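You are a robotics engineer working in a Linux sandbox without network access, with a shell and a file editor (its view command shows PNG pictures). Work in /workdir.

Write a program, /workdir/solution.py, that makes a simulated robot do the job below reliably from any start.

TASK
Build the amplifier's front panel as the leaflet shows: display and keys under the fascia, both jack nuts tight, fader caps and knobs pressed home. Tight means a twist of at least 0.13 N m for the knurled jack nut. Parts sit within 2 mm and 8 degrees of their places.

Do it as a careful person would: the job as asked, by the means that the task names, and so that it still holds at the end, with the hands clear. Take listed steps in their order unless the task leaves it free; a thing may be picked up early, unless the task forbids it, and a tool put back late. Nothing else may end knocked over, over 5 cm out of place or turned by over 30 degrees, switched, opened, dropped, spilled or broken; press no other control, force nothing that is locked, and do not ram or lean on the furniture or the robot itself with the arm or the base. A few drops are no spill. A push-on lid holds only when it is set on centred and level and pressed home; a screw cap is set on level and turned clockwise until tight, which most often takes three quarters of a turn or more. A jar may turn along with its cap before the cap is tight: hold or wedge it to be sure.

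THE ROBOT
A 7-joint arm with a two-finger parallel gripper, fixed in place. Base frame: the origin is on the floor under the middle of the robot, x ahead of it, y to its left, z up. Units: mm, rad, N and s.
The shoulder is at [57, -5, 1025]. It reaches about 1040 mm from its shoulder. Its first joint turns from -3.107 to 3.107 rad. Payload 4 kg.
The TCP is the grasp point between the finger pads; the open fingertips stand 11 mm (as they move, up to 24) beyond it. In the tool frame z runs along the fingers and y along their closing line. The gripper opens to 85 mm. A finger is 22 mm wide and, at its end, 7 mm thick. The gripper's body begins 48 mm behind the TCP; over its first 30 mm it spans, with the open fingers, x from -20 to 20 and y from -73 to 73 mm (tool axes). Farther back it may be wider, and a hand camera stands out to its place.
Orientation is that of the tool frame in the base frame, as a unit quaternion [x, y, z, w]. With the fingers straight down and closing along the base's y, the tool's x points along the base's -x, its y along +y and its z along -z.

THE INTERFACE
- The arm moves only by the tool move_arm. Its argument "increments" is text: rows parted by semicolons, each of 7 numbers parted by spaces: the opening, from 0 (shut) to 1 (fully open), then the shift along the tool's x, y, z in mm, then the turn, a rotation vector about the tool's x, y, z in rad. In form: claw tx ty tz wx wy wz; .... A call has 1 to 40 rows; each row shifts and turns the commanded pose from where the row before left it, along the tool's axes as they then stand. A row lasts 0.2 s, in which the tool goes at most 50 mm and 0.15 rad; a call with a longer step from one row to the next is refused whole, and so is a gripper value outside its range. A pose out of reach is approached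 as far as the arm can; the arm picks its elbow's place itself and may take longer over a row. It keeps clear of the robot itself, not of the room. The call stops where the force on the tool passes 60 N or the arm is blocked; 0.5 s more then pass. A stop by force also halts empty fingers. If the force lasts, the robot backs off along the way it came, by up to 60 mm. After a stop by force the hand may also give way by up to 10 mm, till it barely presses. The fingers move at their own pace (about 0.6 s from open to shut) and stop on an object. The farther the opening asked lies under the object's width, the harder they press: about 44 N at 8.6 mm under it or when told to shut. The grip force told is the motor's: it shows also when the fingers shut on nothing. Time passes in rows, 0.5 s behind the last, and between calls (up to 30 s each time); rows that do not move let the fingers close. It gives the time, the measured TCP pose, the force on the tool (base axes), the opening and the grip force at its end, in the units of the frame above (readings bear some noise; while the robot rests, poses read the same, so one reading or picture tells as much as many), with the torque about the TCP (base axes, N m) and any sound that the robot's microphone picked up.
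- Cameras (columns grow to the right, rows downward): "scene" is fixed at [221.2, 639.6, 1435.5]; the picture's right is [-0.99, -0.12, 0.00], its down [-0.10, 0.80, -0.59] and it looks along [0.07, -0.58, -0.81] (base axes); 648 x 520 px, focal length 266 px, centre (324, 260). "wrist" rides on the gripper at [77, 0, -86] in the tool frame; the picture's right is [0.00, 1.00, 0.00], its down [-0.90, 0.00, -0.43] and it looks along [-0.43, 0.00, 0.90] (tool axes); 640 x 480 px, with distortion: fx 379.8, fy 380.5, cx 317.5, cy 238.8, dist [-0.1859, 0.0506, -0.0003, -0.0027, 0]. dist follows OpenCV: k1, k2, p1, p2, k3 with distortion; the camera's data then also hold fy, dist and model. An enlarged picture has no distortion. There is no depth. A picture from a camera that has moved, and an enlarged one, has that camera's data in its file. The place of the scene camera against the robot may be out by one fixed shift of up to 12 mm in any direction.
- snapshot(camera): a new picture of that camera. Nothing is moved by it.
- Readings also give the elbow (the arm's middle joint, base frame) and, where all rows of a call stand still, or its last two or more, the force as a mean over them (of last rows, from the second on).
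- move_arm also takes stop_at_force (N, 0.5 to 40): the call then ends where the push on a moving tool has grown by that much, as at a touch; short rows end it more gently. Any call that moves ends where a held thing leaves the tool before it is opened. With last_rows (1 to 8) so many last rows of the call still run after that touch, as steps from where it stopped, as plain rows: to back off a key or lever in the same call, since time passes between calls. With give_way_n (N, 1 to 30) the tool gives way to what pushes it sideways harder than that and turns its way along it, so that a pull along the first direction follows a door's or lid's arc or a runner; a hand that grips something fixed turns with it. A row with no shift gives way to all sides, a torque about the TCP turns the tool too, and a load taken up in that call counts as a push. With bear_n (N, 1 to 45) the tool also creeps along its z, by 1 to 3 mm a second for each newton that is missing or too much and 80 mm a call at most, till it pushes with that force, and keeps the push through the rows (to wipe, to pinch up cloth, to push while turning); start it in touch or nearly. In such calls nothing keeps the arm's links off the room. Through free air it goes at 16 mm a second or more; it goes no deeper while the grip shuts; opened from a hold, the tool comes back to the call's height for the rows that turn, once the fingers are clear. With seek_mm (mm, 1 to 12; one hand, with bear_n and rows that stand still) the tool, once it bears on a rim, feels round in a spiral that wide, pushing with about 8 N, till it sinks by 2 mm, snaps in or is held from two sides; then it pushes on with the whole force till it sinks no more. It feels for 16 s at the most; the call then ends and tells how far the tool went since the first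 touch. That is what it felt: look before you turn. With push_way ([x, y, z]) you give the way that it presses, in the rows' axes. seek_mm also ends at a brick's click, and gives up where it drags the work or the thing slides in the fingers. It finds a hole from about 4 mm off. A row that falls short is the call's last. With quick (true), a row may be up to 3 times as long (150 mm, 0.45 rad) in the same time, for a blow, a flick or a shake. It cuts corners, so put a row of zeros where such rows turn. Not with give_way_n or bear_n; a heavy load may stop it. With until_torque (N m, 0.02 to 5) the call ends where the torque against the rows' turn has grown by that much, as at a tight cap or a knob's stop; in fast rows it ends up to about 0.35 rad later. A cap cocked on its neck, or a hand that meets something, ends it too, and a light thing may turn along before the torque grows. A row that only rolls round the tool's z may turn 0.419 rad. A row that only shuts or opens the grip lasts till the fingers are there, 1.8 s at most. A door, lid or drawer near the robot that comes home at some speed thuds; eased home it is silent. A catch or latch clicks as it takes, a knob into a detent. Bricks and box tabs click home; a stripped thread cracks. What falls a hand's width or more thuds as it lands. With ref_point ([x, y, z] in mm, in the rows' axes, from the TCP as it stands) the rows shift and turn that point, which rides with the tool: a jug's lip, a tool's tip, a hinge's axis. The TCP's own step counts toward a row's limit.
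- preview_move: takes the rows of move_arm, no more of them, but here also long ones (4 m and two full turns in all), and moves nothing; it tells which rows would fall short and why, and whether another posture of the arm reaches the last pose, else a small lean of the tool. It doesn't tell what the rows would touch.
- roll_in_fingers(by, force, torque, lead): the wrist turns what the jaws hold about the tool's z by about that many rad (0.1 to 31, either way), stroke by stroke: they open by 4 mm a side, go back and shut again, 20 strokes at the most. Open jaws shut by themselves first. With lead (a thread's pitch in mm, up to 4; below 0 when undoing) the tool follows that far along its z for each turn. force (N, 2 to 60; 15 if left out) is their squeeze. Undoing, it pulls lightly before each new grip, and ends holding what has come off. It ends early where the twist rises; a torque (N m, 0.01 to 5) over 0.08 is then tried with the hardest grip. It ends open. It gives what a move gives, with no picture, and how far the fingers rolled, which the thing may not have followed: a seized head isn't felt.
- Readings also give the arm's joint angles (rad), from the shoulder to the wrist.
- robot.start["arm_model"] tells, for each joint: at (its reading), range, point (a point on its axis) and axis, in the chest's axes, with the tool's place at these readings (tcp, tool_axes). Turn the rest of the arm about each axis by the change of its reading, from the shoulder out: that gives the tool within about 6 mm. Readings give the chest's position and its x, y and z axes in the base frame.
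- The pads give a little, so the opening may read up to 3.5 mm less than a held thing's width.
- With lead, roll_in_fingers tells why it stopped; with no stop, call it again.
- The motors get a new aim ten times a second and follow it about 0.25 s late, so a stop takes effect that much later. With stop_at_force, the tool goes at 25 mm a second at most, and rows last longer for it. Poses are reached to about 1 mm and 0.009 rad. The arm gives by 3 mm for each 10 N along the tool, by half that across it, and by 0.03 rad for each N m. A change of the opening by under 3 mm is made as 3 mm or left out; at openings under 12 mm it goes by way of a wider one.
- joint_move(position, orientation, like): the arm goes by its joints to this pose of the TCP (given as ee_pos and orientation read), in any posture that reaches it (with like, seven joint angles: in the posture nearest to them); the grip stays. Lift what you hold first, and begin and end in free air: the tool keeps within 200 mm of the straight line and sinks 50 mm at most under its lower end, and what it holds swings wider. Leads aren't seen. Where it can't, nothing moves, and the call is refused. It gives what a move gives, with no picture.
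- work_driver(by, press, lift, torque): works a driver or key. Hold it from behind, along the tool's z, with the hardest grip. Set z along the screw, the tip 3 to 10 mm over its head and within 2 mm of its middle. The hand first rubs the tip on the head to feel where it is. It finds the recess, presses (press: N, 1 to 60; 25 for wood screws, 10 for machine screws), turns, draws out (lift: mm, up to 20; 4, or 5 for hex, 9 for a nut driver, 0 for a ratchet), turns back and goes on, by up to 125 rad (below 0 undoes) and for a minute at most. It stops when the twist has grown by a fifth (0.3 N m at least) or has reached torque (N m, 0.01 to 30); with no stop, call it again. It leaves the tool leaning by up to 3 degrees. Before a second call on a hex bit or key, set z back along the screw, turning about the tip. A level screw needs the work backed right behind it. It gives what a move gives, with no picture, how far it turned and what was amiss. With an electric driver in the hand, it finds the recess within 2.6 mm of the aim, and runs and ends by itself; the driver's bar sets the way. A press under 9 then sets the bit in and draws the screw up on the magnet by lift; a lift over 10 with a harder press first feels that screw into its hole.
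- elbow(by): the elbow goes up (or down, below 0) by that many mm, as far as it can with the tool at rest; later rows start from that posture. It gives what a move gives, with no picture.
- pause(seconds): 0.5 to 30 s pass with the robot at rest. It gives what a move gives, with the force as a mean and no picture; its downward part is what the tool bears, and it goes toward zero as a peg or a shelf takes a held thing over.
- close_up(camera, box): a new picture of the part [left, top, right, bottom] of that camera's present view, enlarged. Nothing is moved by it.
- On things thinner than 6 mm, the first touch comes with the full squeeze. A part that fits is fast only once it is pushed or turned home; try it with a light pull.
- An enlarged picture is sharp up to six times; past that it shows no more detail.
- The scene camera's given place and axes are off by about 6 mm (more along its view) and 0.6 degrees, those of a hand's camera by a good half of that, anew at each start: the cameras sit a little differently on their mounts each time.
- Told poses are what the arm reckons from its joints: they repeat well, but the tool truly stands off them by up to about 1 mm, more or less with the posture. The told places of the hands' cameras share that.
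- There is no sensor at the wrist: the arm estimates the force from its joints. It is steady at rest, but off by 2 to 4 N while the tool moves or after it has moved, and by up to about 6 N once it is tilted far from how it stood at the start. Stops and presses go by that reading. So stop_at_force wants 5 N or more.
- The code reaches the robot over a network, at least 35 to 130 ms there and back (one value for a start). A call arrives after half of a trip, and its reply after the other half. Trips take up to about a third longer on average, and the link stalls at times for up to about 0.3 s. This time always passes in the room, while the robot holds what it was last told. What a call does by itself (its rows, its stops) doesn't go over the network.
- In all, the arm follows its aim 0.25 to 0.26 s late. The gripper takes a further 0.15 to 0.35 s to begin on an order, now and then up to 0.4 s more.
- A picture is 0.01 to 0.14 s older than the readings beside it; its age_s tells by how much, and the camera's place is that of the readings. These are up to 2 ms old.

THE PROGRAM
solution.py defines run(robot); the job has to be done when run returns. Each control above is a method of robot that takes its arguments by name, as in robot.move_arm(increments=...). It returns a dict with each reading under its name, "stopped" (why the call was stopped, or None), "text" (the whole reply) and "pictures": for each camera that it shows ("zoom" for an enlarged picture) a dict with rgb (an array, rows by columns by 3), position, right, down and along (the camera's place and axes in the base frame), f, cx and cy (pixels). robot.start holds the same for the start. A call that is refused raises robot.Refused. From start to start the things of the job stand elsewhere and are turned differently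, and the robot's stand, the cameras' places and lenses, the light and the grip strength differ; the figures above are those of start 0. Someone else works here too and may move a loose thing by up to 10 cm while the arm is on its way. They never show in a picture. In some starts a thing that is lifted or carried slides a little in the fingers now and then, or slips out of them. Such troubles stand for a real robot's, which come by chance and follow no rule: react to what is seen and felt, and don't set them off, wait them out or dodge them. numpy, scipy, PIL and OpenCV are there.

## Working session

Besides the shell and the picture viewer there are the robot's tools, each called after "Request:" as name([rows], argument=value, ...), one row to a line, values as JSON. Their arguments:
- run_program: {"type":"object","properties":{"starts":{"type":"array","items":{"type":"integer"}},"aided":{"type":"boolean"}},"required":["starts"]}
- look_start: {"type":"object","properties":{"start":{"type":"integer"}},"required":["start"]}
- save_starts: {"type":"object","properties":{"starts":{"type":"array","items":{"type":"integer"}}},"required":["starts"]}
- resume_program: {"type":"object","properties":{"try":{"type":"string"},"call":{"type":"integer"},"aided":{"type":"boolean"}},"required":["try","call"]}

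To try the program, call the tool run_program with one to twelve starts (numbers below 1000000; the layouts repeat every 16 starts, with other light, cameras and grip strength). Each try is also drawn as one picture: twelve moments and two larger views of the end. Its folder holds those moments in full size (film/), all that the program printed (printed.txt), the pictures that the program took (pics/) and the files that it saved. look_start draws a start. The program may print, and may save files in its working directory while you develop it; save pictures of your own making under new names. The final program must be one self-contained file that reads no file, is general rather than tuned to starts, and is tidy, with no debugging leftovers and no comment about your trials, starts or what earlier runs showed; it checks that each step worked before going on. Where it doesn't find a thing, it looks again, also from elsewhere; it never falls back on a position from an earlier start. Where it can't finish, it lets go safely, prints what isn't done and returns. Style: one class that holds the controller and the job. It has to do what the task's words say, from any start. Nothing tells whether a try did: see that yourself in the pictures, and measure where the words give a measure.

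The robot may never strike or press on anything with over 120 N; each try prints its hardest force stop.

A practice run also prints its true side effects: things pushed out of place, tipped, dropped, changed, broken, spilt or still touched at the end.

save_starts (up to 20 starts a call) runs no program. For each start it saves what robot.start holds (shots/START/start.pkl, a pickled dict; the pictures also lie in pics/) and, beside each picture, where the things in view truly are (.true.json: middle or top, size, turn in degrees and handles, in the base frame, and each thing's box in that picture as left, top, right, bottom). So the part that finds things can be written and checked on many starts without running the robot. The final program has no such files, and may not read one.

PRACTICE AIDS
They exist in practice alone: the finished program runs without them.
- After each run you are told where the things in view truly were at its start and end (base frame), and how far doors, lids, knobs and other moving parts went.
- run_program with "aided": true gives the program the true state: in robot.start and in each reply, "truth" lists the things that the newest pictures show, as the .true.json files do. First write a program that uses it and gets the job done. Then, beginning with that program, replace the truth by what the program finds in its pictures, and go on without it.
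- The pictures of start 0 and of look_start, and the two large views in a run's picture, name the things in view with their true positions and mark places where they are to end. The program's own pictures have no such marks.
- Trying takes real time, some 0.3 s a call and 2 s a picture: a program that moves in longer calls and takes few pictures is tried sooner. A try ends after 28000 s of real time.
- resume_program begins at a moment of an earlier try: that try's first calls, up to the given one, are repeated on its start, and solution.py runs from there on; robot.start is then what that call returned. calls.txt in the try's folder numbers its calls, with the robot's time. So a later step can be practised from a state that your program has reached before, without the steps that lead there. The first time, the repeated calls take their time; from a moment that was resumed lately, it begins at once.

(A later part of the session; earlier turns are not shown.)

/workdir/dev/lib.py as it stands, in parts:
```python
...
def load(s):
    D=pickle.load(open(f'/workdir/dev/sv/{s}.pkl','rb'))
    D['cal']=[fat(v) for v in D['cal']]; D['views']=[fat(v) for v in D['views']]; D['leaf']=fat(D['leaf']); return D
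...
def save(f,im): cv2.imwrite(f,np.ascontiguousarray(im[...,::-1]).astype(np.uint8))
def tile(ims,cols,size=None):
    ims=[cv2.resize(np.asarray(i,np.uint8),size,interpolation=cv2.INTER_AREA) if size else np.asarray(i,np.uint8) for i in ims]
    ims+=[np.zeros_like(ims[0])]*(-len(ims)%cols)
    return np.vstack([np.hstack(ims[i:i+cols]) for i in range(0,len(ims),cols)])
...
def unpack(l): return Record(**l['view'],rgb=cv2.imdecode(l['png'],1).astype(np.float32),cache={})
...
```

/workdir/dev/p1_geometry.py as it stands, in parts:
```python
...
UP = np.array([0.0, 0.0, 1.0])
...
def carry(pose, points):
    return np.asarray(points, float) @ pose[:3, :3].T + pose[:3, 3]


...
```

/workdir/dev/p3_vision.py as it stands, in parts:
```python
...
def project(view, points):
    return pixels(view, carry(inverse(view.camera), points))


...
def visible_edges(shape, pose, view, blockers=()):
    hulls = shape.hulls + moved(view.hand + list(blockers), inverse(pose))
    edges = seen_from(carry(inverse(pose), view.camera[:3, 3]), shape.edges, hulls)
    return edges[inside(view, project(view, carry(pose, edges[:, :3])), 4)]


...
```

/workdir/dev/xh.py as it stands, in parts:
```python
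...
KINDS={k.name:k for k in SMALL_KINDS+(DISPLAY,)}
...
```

```bash
cd /workdir && grep -l "until_torque=" runs/*/solution.py | tr '\n' ' '; echo; for r in 017_start25 017_start16 015_start25; do echo "-- $r"; grep -h "until_torque=" runs/$r/solution.py | cut -c1-200; sed -n '/stroke/,/check/p' runs/$r/notes.txt | head -75 | tail -32 | cut -c1-230; done; cat /tmp/h.log
```

```text
runs/014_start20/solution.py runs/014_start21/solution.py runs/014_start25/solution.py runs/015_start25/solution.py 
-- 017_start25
 0.09 w 18.0 41.7 [1.6, -0.7, 3.6]  twist 0.09
 0.07 0.08 -0.07 0.06 0.19 -0.08 -0.03 0.05 -0.17 -0.11 w 18.0 41.7 [2.3, 1.2, 4.3]  twist -0.02
 -0.22 -0.12 0.01 -0.09 -0.19 -0.09 -0.12 0.01 -0.07 -0.03 w 18.0 41.7 [0.1, 2.2, 3.3]  twist 0.17
 -0.07 0.09 -0.02 -0.02 0.06 -0.06 0.11 -0.09 0.01 -0.03 w 17.7 41.9 [2.5, 2.1, 2.4]  twist -0.01
 -0.16 -0.03 -0.13 0.08 -0.07 -0.19 -0.23 -0.03 -0.02 -0.13 w 17.7 41.3 [0.8, 4.3, 1.1]  twist -0.03
 0.15 w 17.7 41.4 [-0.6, 1.0, 1.8]  twist 0.05
 0.04 w 17.7 42.1 [0.8, 2.6, -0.1]  twist -0.04
 -0.11 w 17.7 42.0 [2.3, 1.0, 1.7]  twist -0.07
 0.09 w 17.7 41.6 [1.4, 2.8, 1.4]  twist 0.00
 0.18 w 17.7 42.0 [3.2, 2.0, 0.3]  twist 0.02
 0.13 w 17.7 41.8 [1.8, 1.4, -0.2]  twist 0.01
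 0.03 w 18.0 42.2 [3.1, 1.6, 1.9]  twist 0.17
 -0.25 0.03 -0.13 -0.03 0.08 -0.02 0.09 0.07 0.07 -0.12 w 18.0 41.8 [2.8, 2.8, 1.2]  twist -0.21
 -0.07 0.05 -0.06 -0.18 -0.07 -0.07 -0.12 -0.09 -0.05 -0.05 w 18.0 42.0 [5.3, -0.1, 1.2]  twist -0.07
 0.03 w 18.0 41.9 [1.3, 1.9, -0.1]  twist 0.04
 0.01 w 18.0 41.6 [1.5, 1.4, 1.6]  twist 0.00
 -0.11 w 18.0 41.4 [2.0, 2.1, 0.4]  twist -0.10
 0.09 w 18.0 41.9 [2.0, 1.4, 0.9]  twist 0.07
 0.17 w 18.0 41.5 [3.4, 0.9, 0.3]  twist 0.01
 -0.12 w 18.0 41.9 [2.0, 2.2, 0.9]  twist 0.04
 0.09 w 17.7 42.4 [2.7, 1.6, 0.6]  twist 0.13
 -0.03 -0.13 -0.06 -0.08 -0.14 -0.06 -0.26 -0.17 -0.02 -0.12 w 17.7 42.0 [5.4, 0.1, 0.2]  twist -0.13
 -0.10 0.01 0.02 0.04 -0.12 0.02 -0.10 0.02 0.05 -0.02 w 17.7 41.9 [2.8, -0.5, -2.8]  twist 0.00
 -0.10 w 17.7 41.4 [1.7, 0.6, -0.8]  twist -0.01
 0.13 w 17.7 42.3 [6.1, 0.7, -1.0]  twist 0.05
 0.04 w 17.7 42.1 [7.0, 0.2, -0.9]  twist 0.08
 0.02 w 17.7 41.4 [2.7, 0.8, 0.5]  twist 0.11
 -0.03 0.23 w 18.0 41.8 [-1.6, 1.8, 0.9]  twist 0.17
 0.10 -0.14 0.00 -0.14 -0.01 -0.01 0.04 -0.17 0.00 0.00 w 17.7 41.7 [3.6, 1.5, 2.0]  twist -0.01
 -0.08 0.09 0.26 w 17.7 42.1 [-0.9, -1.4, 0.0]  twist 0.22
  panel 0.94 77 [ 0.1  -0.16  0.24 -0.22 -0.29 -0.16]
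  check 0.72 [ 0.12 -0.01 -0.45  0.34  1.34  0.03]
-- 017_start16
-- 015_start25
            self.follow([shift(z=rise - 1.5 * (turned < 8)) @ pose for pose in stroke[1:]], until_torque=0.25)
```

```bash
cd /workdir && for r in 015_start25 014_start25 014_start21; do echo "-- $r"; grep -h "until_torque=" runs/$r/solution.py | cut -c1-200; sed -n '/nut 1/,$p' runs/$r/notes.txt | grep -v " id " | head -70 | cut -c1-200; done 2>&1 | head -120
```

```text
-- 015_start25
            self.follow([shift(z=rise - 1.5 * (turned < 8)) @ pose for pose in stroke[1:]], until_torque=0.25)
-- 014_start25
            self.follow([shift(z=rise - 1.5 * (turned < 8)) @ pose for pose in stroke[1:]], until_torque=0.25)
sed: can't read runs/014_start25/notes.txt: No such file or directory
-- 014_start21
            self.follow([shift(z=rise - 1.5 * (turned < 8)) @ pose for pose in stroke[1:]], until_torque=0.25)
sed: can't read runs/014_start21/notes.txt: No such file or directory
```

```bash
cd /workdir && cut -c1-200 runs/015_start25/notes.txt | grep -v " id " | head -70; grep -n "stroke\|torque" runs/014_start2[015]/printed.txt | cut -c1-220 | head -30
```

```text
== 2 green key call 135 log 0 t 193.8 cpu 1
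  plan 0.54 14 lean 0.00 0.00 roll 2.18 -1.21 tip [0. 0. 9.] to [-56.  -22.   28.8]
  take 0.30 [-0.84 -0.15 -0.01]
  plan 0.50 14 lean 0.00 0.00 roll -1.13 -1.21 tip [0. 0. 9.] to [-56.  -22.   28.8]
  take 0.45 [-0.06  0.01  0.  ]
fascia 0.93 [  -0.33 -129.62    0.47   -0.04   -0.01    0.05]
stock bra-jac(-287,-136)0.79 bra-jac(-235,-119)0.66 yel-key(-284,-22)0.50 whi-key(-222,-17)0.47 red-ton(-310,20)0.41 gre-ton(-198,35)0.40 bla-fad(-126,-206)0.58 bla-fad(-79,-208)0.55 bla-fad(-14,-209)
  plan 0.55 14 lean 0.00 0.00 roll 2.24 -1.21 tip [0. 0. 9.] to [-56.  -22.   28.8]
  take 0.39 [ 0.08 -0.25  0.  ]
  plan 0.50 14 lean 0.00 0.00 roll -1.12 -1.21 tip [0. 0. 9.] to [-56.  -22.   28.8]
  take 0.41 [-0.18 -0.14  0.  ]
  plan 0.50 14 lean 0.00 0.00 roll -1.10 -1.21 tip [0. 0. 9.] to [-56.  -22.   28.8]
  take 0.49 [ 0.01 -0.08  0.  ]
  ** call 183 move_arm stopped in row 6: the force on the tool changed by as much as was asked; the commanded pose now lies on the row's line, as far along as the tool got w 25.5 [607.9, 401.1, 790.0]
fascia 0.93 [  -0.3  -129.44    0.4     0.28    0.1     0.04]
stock bra-jac(-286,-135)0.78 bra-jac(-235,-120)0.64 yel-key(-284,-22)0.50 whi-key(-222,-17)0.45 red-ton(-309,19)0.42 gre-ton(-198,36)0.42 bla-fad(-125,-206)0.60 bla-fad(-79,-207)0.56 bla-fad(-13,-209)
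  plan 0.55 14 lean 0.00 0.00 roll 2.23 -1.21 tip [0. 0. 9.] to [-56.  -22.   28.8]
  take 0.44 [-0.    0.05  0.  ]
  plan 0.52 14 lean 0.00 0.00 roll 2.07 -1.21 tip [0. 0. 9.] to [-56.  -22.   28.8]
  take 0.39 [-0.23 -0.04 -0.  ]
  plan 0.52 14 lean 0.00 0.00 roll 2.06 -1.21 tip [0. 0. 9.] to [-56.  -22.   28.8]
  take 0.40 [ 0.01  0.11 -0.  ]
runs/014_start20/printed.txt:213:  stroke 20 lean 0.00 roll -0.20 -2.48
runs/014_start20/printed.txt:219:  13.3 rad w 17.7 twist 0.01 z 2.9 stopped in row 18: the torque grew by the amount asked; the commanded pose is now the measured one [3.3 0.6 0.1]
runs/014_start20/printed.txt:228:  33.0 rad w 17.7 twist -0.03 z -1.0 stopped in row 13: the torque grew by the amount asked; the commanded pose is now the measured one [-1.2 -2.3  1.6]
runs/014_start20/printed.txt:231:  38.4 rad w 18.0 twist -0.11 z 0.4 stopped in row 9: the torque grew by the amount asked; the commanded pose is now the measured one [1.  0.8 1.1]
runs/014_start20/printed.txt:232:  39.4 rad w 17.7 twist -0.13 z 0.4 stopped in row 9: the torque grew by the amount asked; the commanded pose is now the measured one [ 0.1 -0.5  0.2]
runs/014_start20/printed.txt:233:  39.4 rad w 17.7 twist -0.13 z -0.1 stopped in row 2: the torque grew by the amount asked; the commanded pose is now the measured one [ 0.7 -0.2  0. ]
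runs/014_start20/printed.txt:234:  39.6 rad w 17.7 twist -0.06 z -0.0 stopped in row 3: the torque grew by the amount asked; the commanded pose is now the measured one [-0.6  0.7  2. ]
runs/014_start20/printed.txt:236:  41.9 rad w 18.0 twist -0.05 z -0.1 stopped in row 3: the torque grew by the amount asked; the commanded pose is now the measured one [ 0.  -0.5  0.3]
runs/014_start20/printed.txt:237:  42.0 rad w 18.0 twist -0.11 z 0.3 stopped in row 2: the torque grew by the amount asked; the commanded pose is now the measured one [-0.4  0.4  0.8]
runs/014_start20/printed.txt:238:  42.2 rad w 18.0 twist -0.12 z 0.4 stopped in row 3: the torque grew by the amount asked; the commanded pose is now the measured one [ 1.8 -0.5 -0.1]
runs/014_start20/printed.txt:239:  43.2 rad w 18.0 twist -0.12 z 0.3 stopped in row 9: the torque grew by the amount asked; the commanded pose is now the measured one [ 1.5 -0.4  2.3]
runs/014_start20/printed.txt:240:  43.3 rad w 18.0 twist -0.12 z 0.4 stopped in row 2: the torque grew by the amount asked; the commanded pose is now the measured one [-0.4 -1.3 -1.1]
runs/014_start20/printed.txt:241:  43.4 rad w 18.0 twist -0.14 z 0.7 stopped in row 3: the torque grew by the amount asked; the commanded pose is now the measured one [0.  0.3 0.5]
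runs/014_start20/printed.txt:242:  44.4 rad w 18.0 twist 0.01 z 0.2 stopped in row 9: the torque grew by the amount asked; the commanded pose is now the measured one [ 1.3 -0.4 -1.6]
runs/014_start20/printed.txt:243:  44.5 rad w 18.0 twist -0.09 z -0.1 stopped in row 2: the torque grew by the amount asked; the commanded pose is now the measured one [ 0.6  0.1 -0.1]
runs/014_start20/printed.txt:244:  44.6 rad w 18.0 twist -0.07 z -0.2 stopped in row 3: the torque grew by the amount asked; the commanded pose is now the measured one [-0.4  1.3  1.6]
runs/014_start20/printed.txt:246:  47.0 rad w 18.0 twist 0.00 z -0.5 stopped in row 3: the torque grew by the amount asked; the commanded pose is now the measured one [-1.  -2.1  0.6]
runs/014_start20/printed.txt:247:  47.2 rad w 18.0 twist -0.13 z -0.1 stopped in row 3: the torque grew by the amount asked; the commanded pose is now the measured one [ 0.6 -1.8  1.2]
runs/014_start20/printed.txt:248:  47.3 rad w 18.0 twist -0.11 z -0.0 stopped in row 2: the torque grew by the amount asked; the commanded pose is now the measured one [ 0.3  0.5 -0.1]
runs/014_start20/printed.txt:249:  47.5 rad w 18.0 twist -0.11 z -0.2 stopped in row 3: the torque grew by the amount asked; the commanded pose is now the measured one [-0.7 -0.9  0.1]
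runs/014_start20/printed.txt:250:  47.8 rad w 18.0 twist -0.11 z 0.2 stopped in row 4: the torque grew by the amount asked; the commanded pose is now the measured one [0.  0.6 0.3]
runs/014_start20/printed.txt:252:  50.2 rad w 18.0 twist -0.07 z -0.3 stopped in row 3: the torque grew by the amount asked; the commanded pose is now the measured one [ 1.5 -1.8  0. ]
runs/014_start20/printed.txt:253:  50.4 rad w 18.0 twist -0.12 z -0.0 stopped in row 3: the torque grew by the amount asked; the commanded pose is now the measured one [0.1 0.4 1.6]
runs/014_start20/printed.txt:254:  50.6 rad w 18.0 twist -0.08 z 0.4 stopped in row 3: the torque grew by the amount asked; the commanded pose is now the measured one [-0.5 -1.2 -0.7]
runs/014_start20/printed.txt:255:  51.5 rad w 18.0 twist -0.06 z 0.2 stopped in row 9: the torque grew by the amount asked; the commanded pose is now the measured one [ 1.8 -0.3 -0.1]
runs/014_start20/printed.txt:256:  51.6 rad w 18.0 twist -0.09 z 0.1 stopped in row 3: the torque grew by the amount asked; the commanded pose is now the measured one [-0.1 -2.2  1. ]
runs/014_start20/printed.txt:257:  51.7 rad w 18.0 twist -0.12 z 0.1 stopped in row 3: the torque grew by the amount asked; the commanded pose is now the measured one [-0.3  1.2 -0.6]
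runs/014_start20/printed.txt:258:  51.9 rad w 18.0 twist -0.15 z -0.2 stopped in row 3: the torque grew by the amount asked; the commanded pose is now the measured one [-0.2 -0.4  0.4]
runs/014_start20/printed.txt:259:  52.0 rad w 18.0 twist -0.16 z -0.4 stopped in row 3: the torque grew by the amount asked; the commanded pose is now the measured one [-0.5 -1.   0.5]
runs/014_start20/printed.txt:261:  54.3 rad w 18.0 twist -0.04 z -0.8 stopped in row 2: the torque grew by the amount asked; the commanded pose is now the measured one [ 2.1 -0.2  1.1]
```

```bash
cd /workdir && cat > dev/t23.py <<'E'
import glob,re,sys,collections
R=collections.defaultdict(list)
for d in sorted(glob.glob(f'/workdir/runs/{sys.argv[1]}*')):
    step=None; prev=''
    for l in open(d+'/notes.txt'):
        w=l.split()
        if not w: continue
        if w[0]=='==': step=[k for k in('display','key','fascia','nut','fader','tone','volume') if k in l][0]; n=w[1]
        if w[0]=='push' and prev in('panel','push') and step!='fascia':
            pts=[(float(p.split()[-2].split(',')[2]),p.split()[-1].split(',')[2]) for p in l.split('|')]
            s=' '.join('%.1f/%s'%p for p in pts[1:] if abs(float(p[1].strip('!')))>3.5 or p is pts[-1])
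            if prev=='panel': R[step].append(d[-2:]+'.'+n+': '+s)
            else: R[step][-1]+=' || '+s
        prev=w[0]
for k in sys.argv[2:]:
    print('#',k)
    for s in R[k]: print(s[:170])
E
python dev/t23.py 020 key | awk 'NR%3==1'; python dev/t23.py 020 fader | awk 'NR%2==1';  python dev/t23.py 020 tone nut display
```

```text
# key
33.3: 2.3/0 || 1.1/6 0.1/10!
36.1: 3.5/-0 || 1.1/5 1.0/7 -0.1/11!
36.4: 1.6/2 || 1.5/4 1.5/7 0.2/10!
37.2: 3.2/-0 || 1.2/6 0.2/9!
37.5: 3.5/-0 || 1.4/6 0.3/10!
39.3: 2.7/1 || 1.4/4 1.3/8 0.4/12!
40.1: 2.8/1 || 1.4/4 1.3/7 0.5/13!
40.4: 2.1/2 || 0.8/4 0.6/8 -0.2/13!
42.2: 1.3/1 || 1.2/4 1.1/6 0.1/12!
42.5: 1.5/0 || 1.3/6 0.4/10!
44.3: 1.9/0 || 1.4/5 0.2/11!
47.1: 3.3/-0 || 1.2/8 0.1/12!
47.4: 3.3/0 || 1.2/5 0.3/11!
# fader
33.10: 9.0/4 8.0/6 1.5/1 || 1.4/6 1.4/10 1.3/15 1.2/20 1.2/23 1.0/28!
33.12: 8.0/5 1.9/-0 || 1.4/5 1.4/10 1.4/14 1.3/17 0.1/20!
36.9: 5.5/-0 || 1.4/5 1.3/7 1.2/12 1.2/17 1.1/21 -0.0/25!
36.11: 5.9/0 || 1.1/4 1.0/6 0.9/11 -0.0/15!
36.13: 6.3/1 || 1.2/6 1.4/10 1.3/14 1.2/19 1.1/23 -0.0/26!
37.9: 7.2/4 1.1/2 || -0.2/5 -0.2/8 -0.3/13 -0.5/17 -1.2/21!
37.11: 5.1/2 || 1.0/5 0.9/8 0.8/12 0.3/19!
37.13: 6.5/-2 || 1.5/7 1.4/10 1.3/14 1.3/19 0.2/24!
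39.10: 3.9/2 || 1.3/4 1.3/7 1.2/12 1.2/15 1.1/20 1.0/24 0.1/27!
39.12: 7.8/4 4.9/3 || 1.4/6 1.3/11 1.1/13 0.2/17!
40.9: 5.0/1 || 0.7/4 0.7/8 0.6/13 0.5/17 -0.5/22!
40.11: 6.2/-0 || 1.2/5 1.1/11 1.0/16 0.9/22 0.0/27!
40.13: 4.6/1 || 0.8/5 0.6/11 -0.4/16!
42.10: 5.9/1 || 1.1/5 1.0/12 1.0/18 0.9/23 -0.1/26!
42.12: 6.1/0 || 1.2/6 1.1/12 -0.1/16!
44.9: 4.4/0 || 1.2/5 1.1/8 1.0/14 0.1/19!
44.11: 6.0/0 || 1.5/7 1.4/13 1.3/17 0.3/22!
44.13: 4.5/2 || 1.8/4 1.8/6 1.7/11 1.6/17 1.5/22 0.4/26!
# tone
33.14: 13.3/5 13.3/10
33.14: 12.4/4 12.4/6 12.4/10 || 0.8/6 0.4/11 -0.4/15!
33.15: 13.4/4 12.3/6 3.1/-1 || 1.4/5 1.0/10 0.1/13!
33.16: 14.1/4 14.1/6 4.8/-3 || 1.4/4 1.3/7 1.2/11 1.1/16 0.2/19!
36.14: 9.3/0 || 1.4/4 1.4/7 1.3/12 1.2/17 1.1/22 -0.0/26!
36.15: 11.3/1 || 0.8/4 0.8/6 0.8/11 0.7/17 0.6/21 -0.9/24!
36.16: 10.0/1 || 1.4/4 1.3/8 1.3/12 1.3/15 1.2/20 1.1/24 -0.2/28!
37.14: 8.9/0 || 1.4/4 1.4/8 1.3/12 1.2/17 0.2/22!
37.15: 12.2/6 10.5/5 || 1.4/5 1.3/7 1.3/12 1.2/17 1.1/22 -0.3/27!
37.16: 12.8/5 12.8/9 12.8/12 || 12.2/15 10.1/16 4.0/14 4.0/20 4.0/24 3.8/30 2.7/31
39.14: 12.6/6 5.0/-1 || 1.5/5 1.4/10 1.3/14 1.4/19 0.3/22!
39.15: 14.4/5 14.4/8 14.4/10
39.15: 13.2/5 13.2/7 6.3/2 || 1.7/5 1.7/8 1.4/12 1.3/15 1.0/19 0.2/23!
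39.16: 12.9/5 5.5/-1 || 2.0/4 2.0/7 1.9/11 1.8/15 1.7/19 1.7/23 1.6/27 0.1/28!
40.14: 10.7/1 || 1.7/5 1.5/12 0.4/17!
40.15: 11.5/2 || 1.6/5 1.5/9 1.4/15 0.3/20!
40.16: 9.7/1 || 1.2/4 1.2/8 1.1/14 1.0/20 0.9/26 0.7/30 -0.7/30!
42.14: 10.2/0 || 1.3/4 1.2/7 1.1/14 -0.1/19!
42.15: 11.4/0 || 1.1/5 1.0/8 0.9/14 -0.0/19!
42.16: 11.1/1 || 1.1/6 1.0/12 1.0/16 0.8/21 0.1/25!
44.14: 12.4/6 6.4/-0 || 1.4/4 1.3/7 1.2/13 1.1/19 0.1/24!
44.15: 9.5/2 || 1.1/6 1.0/11 1.0/17 0.9/23 0.0/27!
44.16: 14.3/5 14.2/10
44.16: 14.1/6 14.1/11 || 14.7/6 14.7/11 || 14.4/5 14.4/12 || 9.4/1 || 6.2/4 1.8/6 1.7/12 1.6/17 1.6/22 0.6/27!
# nut
33.7: 5.6/4 5.5/7 5.5/12
33.8: 6.6/-6 6.1/4 6.1/6 6.1/9
36.7: 5.5/4 5.5/7 5.5/11
36.8: 5.7/5 5.6/7 5.6/10
37.7: 4.4/2
37.8: 5.5/5 5.5/9
39.7: 5.4/6 5.4/10
39.8: 5.7/5 5.7/8 5.7/10
40.7: 4.7/0
40.8: 5.2/6 5.2/10
42.7: 5.6/5 5.6/8 5.6/12
42.8: 5.0/5 4.9/11
44.7: 5.7/5 5.7/11
44.8: 5.8/7 5.8/11
47.7: 5.2/6 5.2/12
# display
33.0: 9.0/6 7.5/9 7.0/14 5.3/17 4.8/20
36.0: 6.3/6 4.9/9
37.0: 6.7/6 5.8/10 4.8/13 || 0.0/12!
39.0: 7.4/5 7.3/11 6.1/12 4.4/17 || 0.4/18!
40.0: 7.5/5 7.3/7 6.3/13 5.3/18 4.8/21 || 1.0/20!
42.0: 6.4/6 5.3/10 1.6/11 || 0.4/14!
44.0: 7.4/4 7.4/8 7.1/14 4.5/19 || 3.5/24 -0.5/23!
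47.0: 7.9/4 7.4/6 6.7/14 5.0/17 || 0.5/18!
```

```bash
cd /workdir && for s in 33 37 39; do echo "-- $s"; sed -n '/== 14 /,/== 17 /p' runs/020_start$s/notes.txt | grep -v " id \|stock" | awk '/push/{n=split($0,a,"|"); print "  push.." a[n-1] "|" a[n]; next}{print}' | cut -c1-200 | head -34; done; cat dev/t19.py; ls -la dev/ds
```

```text
-- 33
== 14 blue tone knob call 552 log 116 t 902.4 cpu 39
  plan 0.55 18 lean 0.09 0.09 roll -0.13 -0.14 tip [-0.35  0.    6.51] to [ 26. -22.  40.]
  take 0.77 [-0.24  0.14  0.01]
  grip 18.0 [-0.31  0.   -0.   -0.    0.18  0.  ] [0.0, 1.3, -2.9]
  held 0.79 [-0.67  0.43 -0.34  2.15  1.92  0.19] slid 0.69 [ -0.01   0.44  -1.98   2.12 -32.06   0.5 ]
  panel 0.84 187 [ 0.59  1.31  0.58 -0.3   0.35 -1.44]
  push.. 0.1,0.1,13.3 F-1,-0,5 | 0.1,0.1,13.3 F-1,-2,10
  held 0.75 [ 0.03  0.02 -0.08  0.39  0.08 -0.01] slid 0.49 [-1.67 -0.01  1.64  0.25 20.03 -0.12]
  panel 0.83 190 [ 0.55  1.35  0.62 -0.4   0.33 -1.66]
  push.. 0.0,-0.4,12.4 F-1,-3,6 | -0.0,-0.4,12.4 F-1,-5,10
  push.. -0.4,-1.0,0.4 F-1,-5,11 | -0.2,-1.1,-0.4 F-2,-7,15!
  panel 0.88 81 [ 0.62  1.23  0.19 -0.35 -0.32 -0.53]
  check 0.67 [-0.07  0.04  2.   -1.33 -1.98 -0.38]
== 15 green tone knob call 592 log 125 t 942.9 cpu 41
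  plan 0.61 18 lean 0.09 0.09 roll -0.06 -0.64 tip [-0.35  0.    6.51] to [ 56. -22.  40.]
  take 0.86 [-0.81  0.41  0.02]
  grip 18.0 [ 0.12 -0.   -0.46  0.   -1.76  0.  ] [2.3, 2.5, -2.3]
  held 0.71 [ 0.21  0.42  0.08  1.69 -0.74  0.47] slid 0.81 [ 0.88  0.39 -1.01  0.94 -7.75  0.77]
  panel 0.76 122 [ 0.65  1.62  0.86 -0.3  -0.7  -1.6 ]
  push.. -1.0,-0.0,12.3 F-1,-2,6 | -0.8,-0.6,3.1 F-1,-1,-1
  push.. -1.0,-0.6,1.0 F-5,-6,10 | -0.6,-0.6,0.1 F-4,-6,13!
  panel 0.86 67 [ 0.48  1.31  0.18 -0.17 -0.16 -0.25]
  check 0.70 [-0.1   0.04  2.03 -1.37 -2.21 -0.35]
== 16 red tone knob call 624 log 132 t 978.6 cpu 42
  plan 0.32 18 lean 0.00 0.00 roll -0.03 -0.58 tip [0.  0.  6.5] to [ 86. -22.  40.]
  take 0.83 [-0.32  0.42  0.01]
  grip 18.0 [-0.27  0.    0.3   0.    6.74 -0.  ] [-1.0, 0.1, -1.0]
  held 0.69 [-0.12  0.41 -0.02  0.27 -0.04  0.25] slid 0.71 [-0.34  0.4   0.25  1.07 -2.24 -0.08]
  panel 0.82 111 [ 0.66  1.98  0.48 -0.39 -0.27 -1.22]
  push.. -0.2,0.0,14.1 F-5,-4,6 | -1.0,-1.0,4.8 F-1,1,-3
  push.. -0.9,-0.5,1.1 F-6,-5,16 | -1.1,-1.2,0.2 F-5,-3,19!
  panel 0.89 47 [ 0.6   1.23 -0.36  0.07  0.29  0.22]
  check 0.62 [-0.04  0.    2.26 -0.37 -0.96 -0.26]
== 17 volume knob call 659 log 139 t 1019.4 cpu 43
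-- 37
== 14 blue tone knob call 552 log 115 t 905.6 cpu 38
  plan 0.29 18 lean 0.00 0.00 roll -0.11 -0.15 tip [0.  0.  6.5] to [ 26. -22.  40.]
  take 0.86 [-0.18  0.44  0.01]
  grip 18.1 [ 0.01 -0.   -0.08 -0.   -1.21  0.  ] [-1.7, 0.5, 0.5]
  held 0.63 [ 0.09  0.05  0.08  2.06 -1.26 -0.32] slid 0.70 [ -1.13   0.02   1.45  -0.32 -20.86  -0.21]
  panel 0.87 212 [-0.    1.8   0.69 -0.25  0.73  1.74]
  push.. 0.2,-0.3,12.6 F-1,-1,1 | 0.4,-0.4,8.9 F2,-1,0
  push.. 0.3,-0.7,1.2 F0,-7,17 | 0.5,-0.9,0.2 F-1,-7,22!
  panel 0.94 87 [ 0.09  1.78  0.34 -0.37  0.36  0.74]
  check 0.74 [ 0.22  0.02  1.31 -1.28  3.37 -0.4 ]
== 15 green tone knob call 583 log 122 t 941.1 cpu 39
  plan 0.32 18 lean 0.00 0.00 roll -0.03 -0.63 tip [0.  0.  6.5] to [ 56. -22.  40.]
  take 0.72 [-0.22  0.04  0.01]
  grip 18.1 [-0.04 -0.    0.12 -0.   -3.49  0.  ] [0.0, 0.2, -0.7]
  held 0.66 [-0.13  0.09 -0.02  1.96 -0.23 -0.17] slid 0.68 [ -1.73   0.02   1.79  -0.72 -19.55  -0.02]
  panel 0.74 114 [ 0.24  2.3   0.93 -0.32 -0.28  0.01]
  push.. -0.0,-0.3,12.2 F-1,-1,6 | 0.1,-0.6,10.5 F-1,-1,5
  push.. 0.1,-0.6,1.1 F-2,-7,22 | 0.1,-1.1,-0.3 F-1,-7,27!
  panel 0.85 61 [-0.02  1.7   0.23 -0.47  0.07  0.52]
  check 0.68 [ 0.2   0.04  1.53 -1.6   3.52 -0.2 ]
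== 16 red tone knob call 619 log 129 t 984.0 cpu 41
  plan 0.32 18 lean 0.00 0.00 roll -0.01 -0.58 tip [0.  0.  6.5] to [ 86. -22.  40.]
  take 0.71 [-0.3   0.53  0.01]
  grip 18.1 [ 0.52 -0.    0.62  0.    0.17 -0.  ] [0.4, 1.1, 0.2]
  held 0.22 [-0.13  0.07 -0.04  0.71  0.55  0.06] slid 0.62 [ -1.71  -0.03   7.09   0.02 -20.47  -0.2 ]
  SLID
  panel 0.74 100 [ 0.2   2.69  0.77 -0.4  -0.39  0.44]
  push.. 0.6,0.1,12.8 F1,-2,9 | 0.6,0.1,12.8 F1,-3,12
  push.. 5.3,2.0,3.8 F0,-5,30 | 5.6,2.0,2.7 F1,-4,31
  panel 0.81 35 [ 0.59  1.49 -0.44  0.01  0.58  0.58]
  check 0.13 [ 0.01  0.01 -0.68 -0.16  0.29  0.  ]
  posture [-0.77  0.02 -0.74 -0.02  0.15  0.   -0.11]
-- 39
== 14 blue tone knob call 551 log 115 t 893.0 cpu 44
  plan 0.55 18 lean 0.09 0.09 roll -0.05 -0.05 tip [-0.35  0.    6.51] to [ 26. -22.  40.]
  take 0.80 [-0.29  0.27  0.01]
  grip 18.0 [ 0.5  -0.   -0.21  0.   -0.76 -0.  ] [-0.4, 1.1, 1.6]
  held 0.71 [-0.09  0.17 -0.01  0.04  1.45  0.23] slid 0.65 [ -1.17   0.12   1.19   0.6  -18.25  -0.01]
  panel 0.84 194 [ 1.57  1.36  0.43 -0.44 -0.78 -1.89]
  push.. -0.7,-0.4,12.6 F-1,-2,6 | -0.6,-0.5,5.0 F-1,-1,-1
  push.. -0.7,-0.7,1.4 F-3,-6,19 | -0.9,-1.0,0.3 F-2,-5,22!
  panel 0.86 81 [ 1.33  1.21  0.01 -0.28 -0.63 -1.04]
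  check 0.71 [-0.21  0.05  1.96 -1.59 -2.69  0.26]
== 15 green tone knob call 585 log 122 t 931.0 cpu 45
  plan 0.84 18 lean 0.17 0.17 roll 0.03 -0.58 tip [-0.69  0.    6.55] to [ 56. -22.  40.]
  take 0.82 [-0.32  0.06  0.01]
  grip 18.0 [-0.03 -0.   -0.3   0.    3.39  0.  ] [0.5, 1.5, 1.4]
  held 0.67 [-0.45  0.1  -0.17 -0.62 -0.03  0.1 ] slid 0.62 [-1.33  0.05  0.95  0.58 10.1   0.03]
  panel 0.85 112 [ 1.56  1.74  0.42 -0.41 -0.55 -1.85]
  push.. 0.4,0.1,14.4 F1,-2,8 | 0.4,0.1,14.4 F0,-3,10
  held 0.72 [-0.04  0.03  0.03 -0.59 -0.52  0.02] slid 0.58 [-1.27 -0.01  1.86  1.14 14.84  0.07]
  panel 0.90 114 [ 1.23  1.87  0.53 -0.46 -0.72 -1.62]
  push.. -0.1,-0.2,13.2 F-4,-3,7 | -0.8,-0.6,6.3 F-1,1,2
  push.. -1.0,-1.0,1.0 F-4,-5,19 | -1.1,-1.0,0.2 F-4,-5,23!
  panel 0.88 68 [ 1.37  1.16 -0.03 -0.23 -0.45 -0.86]
  check 0.61 [-0.11  0.03  1.95 -1.22 -2.48 -0.35]
== 16 red tone knob call 635 log 131 t 982.7 cpu 47
  plan 0.31 18 lean 0.00 0.00 roll 0.05 -0.49 tip [0.  0.  6.5] to [ 86. -22.  40.]
  take 0.77 [-0.41  0.44  0.01]
  grip 18.0 [-0.17 -0.   -0.07  0.   -1.33 -0.  ] [-0.9, 1.0, 0.9]
  held 0.68 [ 0.22  0.12  0.12  2.2  -0.78 -0.37] slid 0.69 [ -0.63   0.07   1.08   2.62 -18.88  -0.19]
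  panel 0.87 111 [ 1.46  1.98  0.22 -0.47 -0.21 -0.97]
  push.. -0.7,-0.4,12.9 F-3,-2,5 | -0.5,-0.4,5.5 F-2,1,-1
  push.. -0.7,-0.7,1.6 F-4,-5,27 | -1.3,-1.0,0.1 F-3,-2,28!
  panel 0.90 47 [ 1.3   1.29 -0.43 -0.07  0.02 -0.33]
  check 0.65 [-0.08  0.    1.92 -0.35 -1.58 -0.05]
== 17 volume knob call 673 log 138 t 1026.1 cpu 48
exec(open('/workdir/dev/lib.py').read())
# held estimate and prior against the truth (which is rounded to 1 mm), in tool axes
import sys
NAME={'display':'display module','jack nut':'knurled jack nut'}
def true_of(l):
    k=KINDS[l['kind']]; c=carry(l['prior'],k.size[2]/2*UP)
    T=[t for t in l['truth'] if t['name']==NAME.get(k.name,k.name)]
    return min(T,key=lambda t:np.linalg.norm(t['centre']-c),default=None)
if __name__=='__main__':
  for i,l in enumerate(dataset('held')):
    if l['run'][:3]<'020': continue
    t=true_of(l); k=KINDS[l['kind']]; R=l['view']['tool'][:3,:3]
    if not t: print(i,l['run'],k.name,'no truth'); continue
    e=[(carry(l[w],k.size[2]/2*UP)-t['centre'])@R for w in('prior','pose')]; tl=[math.degrees(lean(l[w])) for w in('prior','pose')]
    if max(abs(e[0]).max(),abs(e[1]).max())>1.7 or max(abs(np.array(tl)-t['tilt']))>3: print(i,l['run'][4:],l['view']['call'],k.name[:4],'prior',e[0].round(1),'%.0f'%tl[0],'found',e[1].round(1),'%.0f'%tl[1],'true',t['tilt'])
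total 373868
drwxr-xr-x 2 agent agent     4096 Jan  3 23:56 .
drwxr-xr-x 4 agent agent     4096 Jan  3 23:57 ..
-rw-r--r-- 1 agent agent        5 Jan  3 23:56 check_020_start32.pkl
-rw-r--r-- 1 agent agent  7642733 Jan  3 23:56 check_020_start33.pkl
-rw-r--r-- 1 agent agent        5 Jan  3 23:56 check_020_start34.pkl
-rw-r--r-- 1 agent agent        5 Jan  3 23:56 check_020_start35.pkl
-rw-r--r-- 1 agent agent  9407002 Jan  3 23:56 check_020_start36.pkl
-rw-r--r-- 1 agent agent  5677954 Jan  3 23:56 check_020_start37.pkl
-rw-r--r-- 1 agent agent        5 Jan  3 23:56 check_020_start38.pkl
-rw-r--r-- 1 agent agent  7041398 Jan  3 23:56 check_020_start39.pkl
-rw-r--r-- 1 agent agent  7806753 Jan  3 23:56 check_020_start40.pkl
-rw-r--r-- 1 agent agent  6592247 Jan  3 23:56 check_020_start42.pkl
-rw-r--r-- 1 agent agent  5695927 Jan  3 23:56 check_020_start44.pkl
-rw-r--r-- 1 agent agent  4711827 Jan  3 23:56 check_020_start47.pkl
-rw-r--r-- 1 agent agent        5 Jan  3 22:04 close_017_start16.pkl
-rw-r--r-- 1 agent agent  6266366 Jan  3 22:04 close_017_start25.pkl
-rw-r--r-- 1 agent agent  2900069 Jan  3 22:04 close_017_start28.pkl
-rw-r--r-- 1 agent agent        5 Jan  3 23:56 close_020_start32.pkl
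-rw-r--r-- 1 agent agent  7362414 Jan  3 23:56 close_020_start33.pkl
-rw-r--r-- 1 agent agent        5 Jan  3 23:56 close_020_start34.pkl
-rw-r--r-- 1 agent agent        5 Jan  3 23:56 close_020_start35.pkl
-rw-r--r-- 1 agent agent  6072306 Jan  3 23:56 close_020_start36.pkl
-rw-r--r-- 1 agent agent  5636776 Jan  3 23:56 close_020_start37.pkl
-rw-r--r-- 1 agent agent        5 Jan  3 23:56 close_020_start38.pkl
-rw-r--r-- 1 agent agent  6832896 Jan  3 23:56 close_020_start39.pkl
-rw-r--r-- 1 agent agent  7604720 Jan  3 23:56 close_020_start40.pkl
-rw-r--r-- 1 agent agent  5730997 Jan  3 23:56 close_020_start42.pkl
-rw-r--r-- 1 agent agent  7613250 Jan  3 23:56 close_020_start44.pkl
-rw-r--r-- 1 agent agent  3714842 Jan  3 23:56 close_020_start47.pkl
-rw-r--r-- 1 agent agent  3300253 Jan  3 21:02 display_016_start16.pkl
-rw-r--r-- 1 agent agent  1923431 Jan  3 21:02 display_016_start20.pkl
-rw-r--r-- 1 agent agent   969026 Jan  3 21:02 display_016_start25.pkl
-rw-r--r-- 1 agent agent   972576 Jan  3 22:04 display_017_start16.pkl
-rw-r--r-- 1 agent agent   969152 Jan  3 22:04 display_017_start25.pkl
-rw-r--r-- 1 agent agent  1286185 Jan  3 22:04 display_017_start28.pkl
-rw-r--r-- 1 agent agent  3619310 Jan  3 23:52 display_020_start32.pkl
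-rw-r--r-- 1 agent agent  1042076 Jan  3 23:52 display_020_start33.pkl
-rw-r--r-- 1 agent agent        5 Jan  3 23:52 display_020_start34.pkl
-rw-r--r-- 1 agent agent  1209682 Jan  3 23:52 display_020_start35.pkl
-rw-r--r-- 1 agent agent  2102218 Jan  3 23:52 display_020_start36.pkl
-rw-r--r-- 1 agent agent  1000466 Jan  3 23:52 display_020_start37.pkl
-rw-r--r-- 1 agent agent        5 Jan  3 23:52 display_020_start38.pkl
-rw-r--r-- 1 agent agent  1115145 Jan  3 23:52 display_020_start39.pkl
-rw-r--r-- 1 agent agent  1190573 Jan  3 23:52 display_020_start40.pkl
-rw-r--r-- 1 agent agent  1077215 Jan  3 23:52 display_020_start42.pkl
-rw-r--r-- 1 agent agent   906018 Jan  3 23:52 display_020_start44.pkl
-rw-r--r-- 1 agent agent  1342339 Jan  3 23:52 display_020_start47.pkl
-rw-r--r-- 1 agent agent  1119206 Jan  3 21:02 held_016_start16.pkl
-rw-r--r-- 1 agent agent   693981 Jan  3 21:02 held_016_start20.pkl
-rw-r--r-- 1 agent agent   390292 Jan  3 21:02 held_016_start25.pkl
-rw-r--r-- 1 agent agent        5 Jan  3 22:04 held_017_start16.pkl
-rw-r--r-- 1 agent agent  6009072 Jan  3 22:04 held_017_start25.pkl
-rw-r--r-- 1 agent agent  3222111 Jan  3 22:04 held_017_start28.pkl
-rw-r--r-- 1 agent agent   824279 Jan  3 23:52 held_020_start32.pkl
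-rw-r--r-- 1 agent agent  7031294 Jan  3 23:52 held_020_start33.pkl
-rw-r--r-- 1 agent agent        5 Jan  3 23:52 held_020_start34.pkl
-rw-r--r-- 1 agent agent        5 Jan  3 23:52 held_020_start35.pkl
-rw-r--r-- 1 agent agent  7088054 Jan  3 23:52 held_020_start36.pkl
-rw-r--r-- 1 agent agent  5819265 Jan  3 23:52 held_020_start37.pkl
-rw-r--r-- 1 agent agent        5 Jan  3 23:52 held_020_start38.pkl
-rw-r--r-- 1 agent agent  7659870 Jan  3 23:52 held_020_start39.pkl
-rw-r--r-- 1 agent agent  7258224 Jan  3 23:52 held_020_start40.pkl
-rw-r--r-- 1 agent agent  6390530 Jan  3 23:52 held_020_start42.pkl
-rw-r--r-- 1 agent agent 16556428 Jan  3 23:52 held_020_start44.pkl
-rw-r--r-- 1 agent agent  3225887 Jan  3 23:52 held_020_start47.pkl
-rw-r--r-- 1 agent agent        5 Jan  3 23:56 panel_020_start32.pkl
-rw-r--r-- 1 agent agent 15983542 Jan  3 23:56 panel_020_start33.pkl
-rw-r--r-- 1 agent agent        5 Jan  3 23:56 panel_020_start34.pkl
-rw-r--r-- 1 agent agent        5 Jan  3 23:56 panel_020_start35.pkl
-rw-r--r-- 1 agent agent 17226990 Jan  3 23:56 panel_020_start36.pkl
-rw-r--r-- 1 agent agent 12944408 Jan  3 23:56 panel_020_start37.pkl
-rw-r--r-- 1 agent agent        5 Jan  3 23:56 panel_020_start38.pkl
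-rw-r--r-- 1 agent agent 16086357 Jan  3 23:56 panel_020_start39.pkl
-rw-r--r-- 1 agent agent 16137806 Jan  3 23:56 panel_020_start40.pkl
-rw-r--r-- 1 agent agent 14269157 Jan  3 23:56 panel_020_start42.pkl
-rw-r--r-- 1 agent agent 21998934 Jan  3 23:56 panel_020_start44.pkl
-rw-r--r-- 1 agent agent  8720259 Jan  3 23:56 panel_020_start47.pkl
-rw-r--r-- 1 agent agent  1239822 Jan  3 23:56 take_020_start32.pkl
-rw-r--r-- 1 agent agent  6237352 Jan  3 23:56 take_020_start33.pkl
-rw-r--r-- 1 agent agent        5 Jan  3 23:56 take_020_start34.pkl
-rw-r--r-- 1 agent agent        5 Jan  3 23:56 take_020_start35.pkl
-rw-r--r-- 1 agent agent  6371053 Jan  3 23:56 take_020_start36.pkl
-rw-r--r-- 1 agent agent  5053181 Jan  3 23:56 take_020_start37.pkl
-rw-r--r-- 1 agent agent        5 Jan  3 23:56 take_020_start38.pkl
-rw-r--r-- 1 agent agent  6101222 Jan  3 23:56 take_020_start39.pkl
-rw-r--r-- 1 agent agent  6651723 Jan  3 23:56 take_020_start40.pkl
-rw-r--r-- 1 agent agent  5659166 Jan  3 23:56 take_020_start42.pkl
-rw-r--r-- 1 agent agent  7291413 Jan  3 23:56 take_020_start44.pkl
-rw-r--r-- 1 agent agent  3008379 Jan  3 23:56 take_020_start47.pkl
```

```bash
cd /workdir && cat dev/t20.py dev/sh2.py; python dev/t20.py 020 | cut -c1-400; cat > dev/t24.py <<'E'
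exec(open('/workdir/dev/lib.py').read())
import sys
def crop(v,k,pose,size=300,overlay=True,pad=1.0):
    c=project(v,carry(pose,k.middle*UP)); d=np.linalg.norm(pose[:3,3]-v.camera[:3,3]); h=pad*max(k.size)*v.focal[0]/d; sc=size/2/h
    im=cv2.warpAffine(v.rgb.astype(np.uint8),np.array([[sc,0,size/2-sc*c[0]],[0,sc,size/2-sc*c[1]]]),(size,size),flags=cv2.INTER_CUBIC)
    if overlay:
        for p in project(v,carry(pose,visible_edges(k.shape,pose,v)[:,:3])):
            q=(p-c)*sc+size/2; cv2.circle(im,(int(q[0]*16),int(q[1]*16)),16,(255,0,255),-1,cv2.LINE_AA,4)
    return im
if __name__=='__main__':
    ims=[]
    for name in ('tone knob','volume knob'):
        for r in sys.argv[1:]:
            for tag in('close','take','held','check'):
                L=[l for l in pickle.load(open(f'/workdir/dev/ds/{tag}_020_start{r}.pkl','rb')) if l.get('kind')==name]
                l=L[-1]; ims.append(crop(unpack(l),KINDS[name],l['pose'],pad=.85))
    save('/tmp/a.png',tile(ims,4))
E
python dev/t24.py 33 42
```

```text
import sys,glob,re,numpy as np
for d in sorted(glob.glob(f'/workdir/runs/{sys.argv[1]}*')):
    out=[];prev=''
    for l in open(d+'/notes.txt'):
        w=l.split()
        if w and w[0]=='==' : out.append('|')
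        if l.startswith('  panel'):
            v=[float(x) for x in re.findall(r'-?[\d.]+',l.split('[')[1])]; out.append('%d,%d'%(round(v[0]*10),round(v[1]*10))+('*' if float(w[1])<.7 else ''))
    if len(out)>3: print(d[-2:],' '.join(out[:62]))
exec(open('/workdir/dev/lib.py').read())
import sys
D=dataset(sys.argv[1]); ims=[]
for i in map(int,sys.argv[2:]):
    l=D[i]; v=unpack(l); im=draw(v,[(KINDS[l['kind']].shape,l['pose'])] if 'pose' in l else []); cv2.putText(im,str(i),(5,22),0,.8,(255,255,0),2); ims.append(im)
save('/tmp/a.png',tile(ims,min(len(ims),3),(533,400)))
33 | -2,-1 0,-4 -1,-4 | 4,-8 2,-4 | -3,0 2,-3 | -1,3 2,-2 | 0,4 2,-1 | -2,0 0,-5 | 4,-8 | 6,4 8,-2 | 5,16 -2,4 | 2,6 2,7 | -1,14 3,8 | 1,13 1,12 | 0,15 2,11 | 2,18 0,15 | 6,13 6,14 6,12 | 6,16 5,13 | 7,20 6,12 | 8,22 6,23 5,23
36 | -1,-7 -1,-8 -3,-7 | -2,-6 -2,-5 | 0,-2 -1,-6 | 2,-3 0,-3 | 1,2 1,-3 | -3,-8 -4,-9 | -5,-13 | -2,-12 -3,-17 | 0,6 2,2 | -6,-8 -5,-8 | -2,-4 -4,-7 | -1,-2 -4,-2 | -1,1 -3,1 | -1,3 -3,3 | -1,0 -2,-3 | 1,4 -1,0 | 1,9 0,3 | 0,13 -3,9 -3,12 -2,13 -1,14 0,17 -1,17
37 | 2,-4 -1,-4 | 1,-4 3,-3 | 2,-1 2,-3 | 1,0 4,-1 | 1,0 3,-1 | -2,-5 -1,-6 | 0,-7 | -3,-4 -3,0 | 0,21 -1,11 | -4,11 -3,12 -2,11 | 0,16 -1,12 | -2,17 -2,14 | 1,16 -1,20 | 1,20 -1,19 | 0,18 1,18 | 2,23 0,17 | 2,27 6,15
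39 | -3,-5 0,-4 | 2,-6 2,-7 | 0,-2 1,-2 | -1,1 2,-3 | -1,1 5,-2 | -5,-7 1,-10 | 3,-10 | 8,-1 6,-4 | 7,18 8,9 | 6,7 8,5 | 10,12 9,6 | 7,14 11,10 | 10,14 10,13 | 10,15 9,14 | 16,14 13,12 | 16,17 12,19 14,12 | 15,20 13,13 | 12,21 -1,18 11,19
40 | 8,2 12,4 | 4,4 7,5 | 2,1 9,7 | 0,1 9,4 | 0,0 7,-3 | 2,7 13,6 | 6,13 | 12,6 16,6 | 8,-13 12,-17* | 16,3 18,2 | 12,-6 17,0 | 14,-10 19,-6 | 14,-10 21,-4 | 14,-14 19,-6 | 14,-4 15,-5 | 13,-10 16,-10 | 11,-12 16,-11 | 20,-17 21,-9 23,-9
42 | -1,-4 -2,-2 | 2,-6 -1,-5 | 2,-3 1,-4 | 3,-4 3,-2 | 1,-2 2,-2 | -4,-5 -4,-4 | -4,-6 | 2,-10 2,-11 | 3,-2 4,-1 | -2,-7 -2,-7 | -2,-6 0,-7 | 1,-7 -2,-5 | 5,-4 1,-6 | 4,-5 2,-3 | 3,-4 2,-4 | 5,-2 2,-4 | 6,3 3,-3 | 5,2 0,0
44 | -4,-6* -4,-8 | -1,-4 -2,-7 | 1,-1 0,-4 | -1,-2 2,-4 | 0,2 1,-1 | -5,-6 -6,-12 | -2,-9 | 1,0 0,-2 | 2,22 2,14 | -2,14 0,12 | 2,18 3,11 | 2,18 1,15 | 5,22 2,18 | 2,25 0,17 | 7,22 6,16 | 10,25 9,18 | 10,27 10,28 7,17 | 6,32 4,32 8,31 6,3* 6,32 5,3* 6,-1* 5,-1* 7,-2* 5,-1*
47 | -1,0 -1,-1 | -2,-1 0,0 | -2,0 0,0 | -3,1 0,-1 | -5,3 -1,0 | -7,1 -1,0 | -3,0 | -1,3 -2,-1 -3,-3 0,-2 -1,0
```

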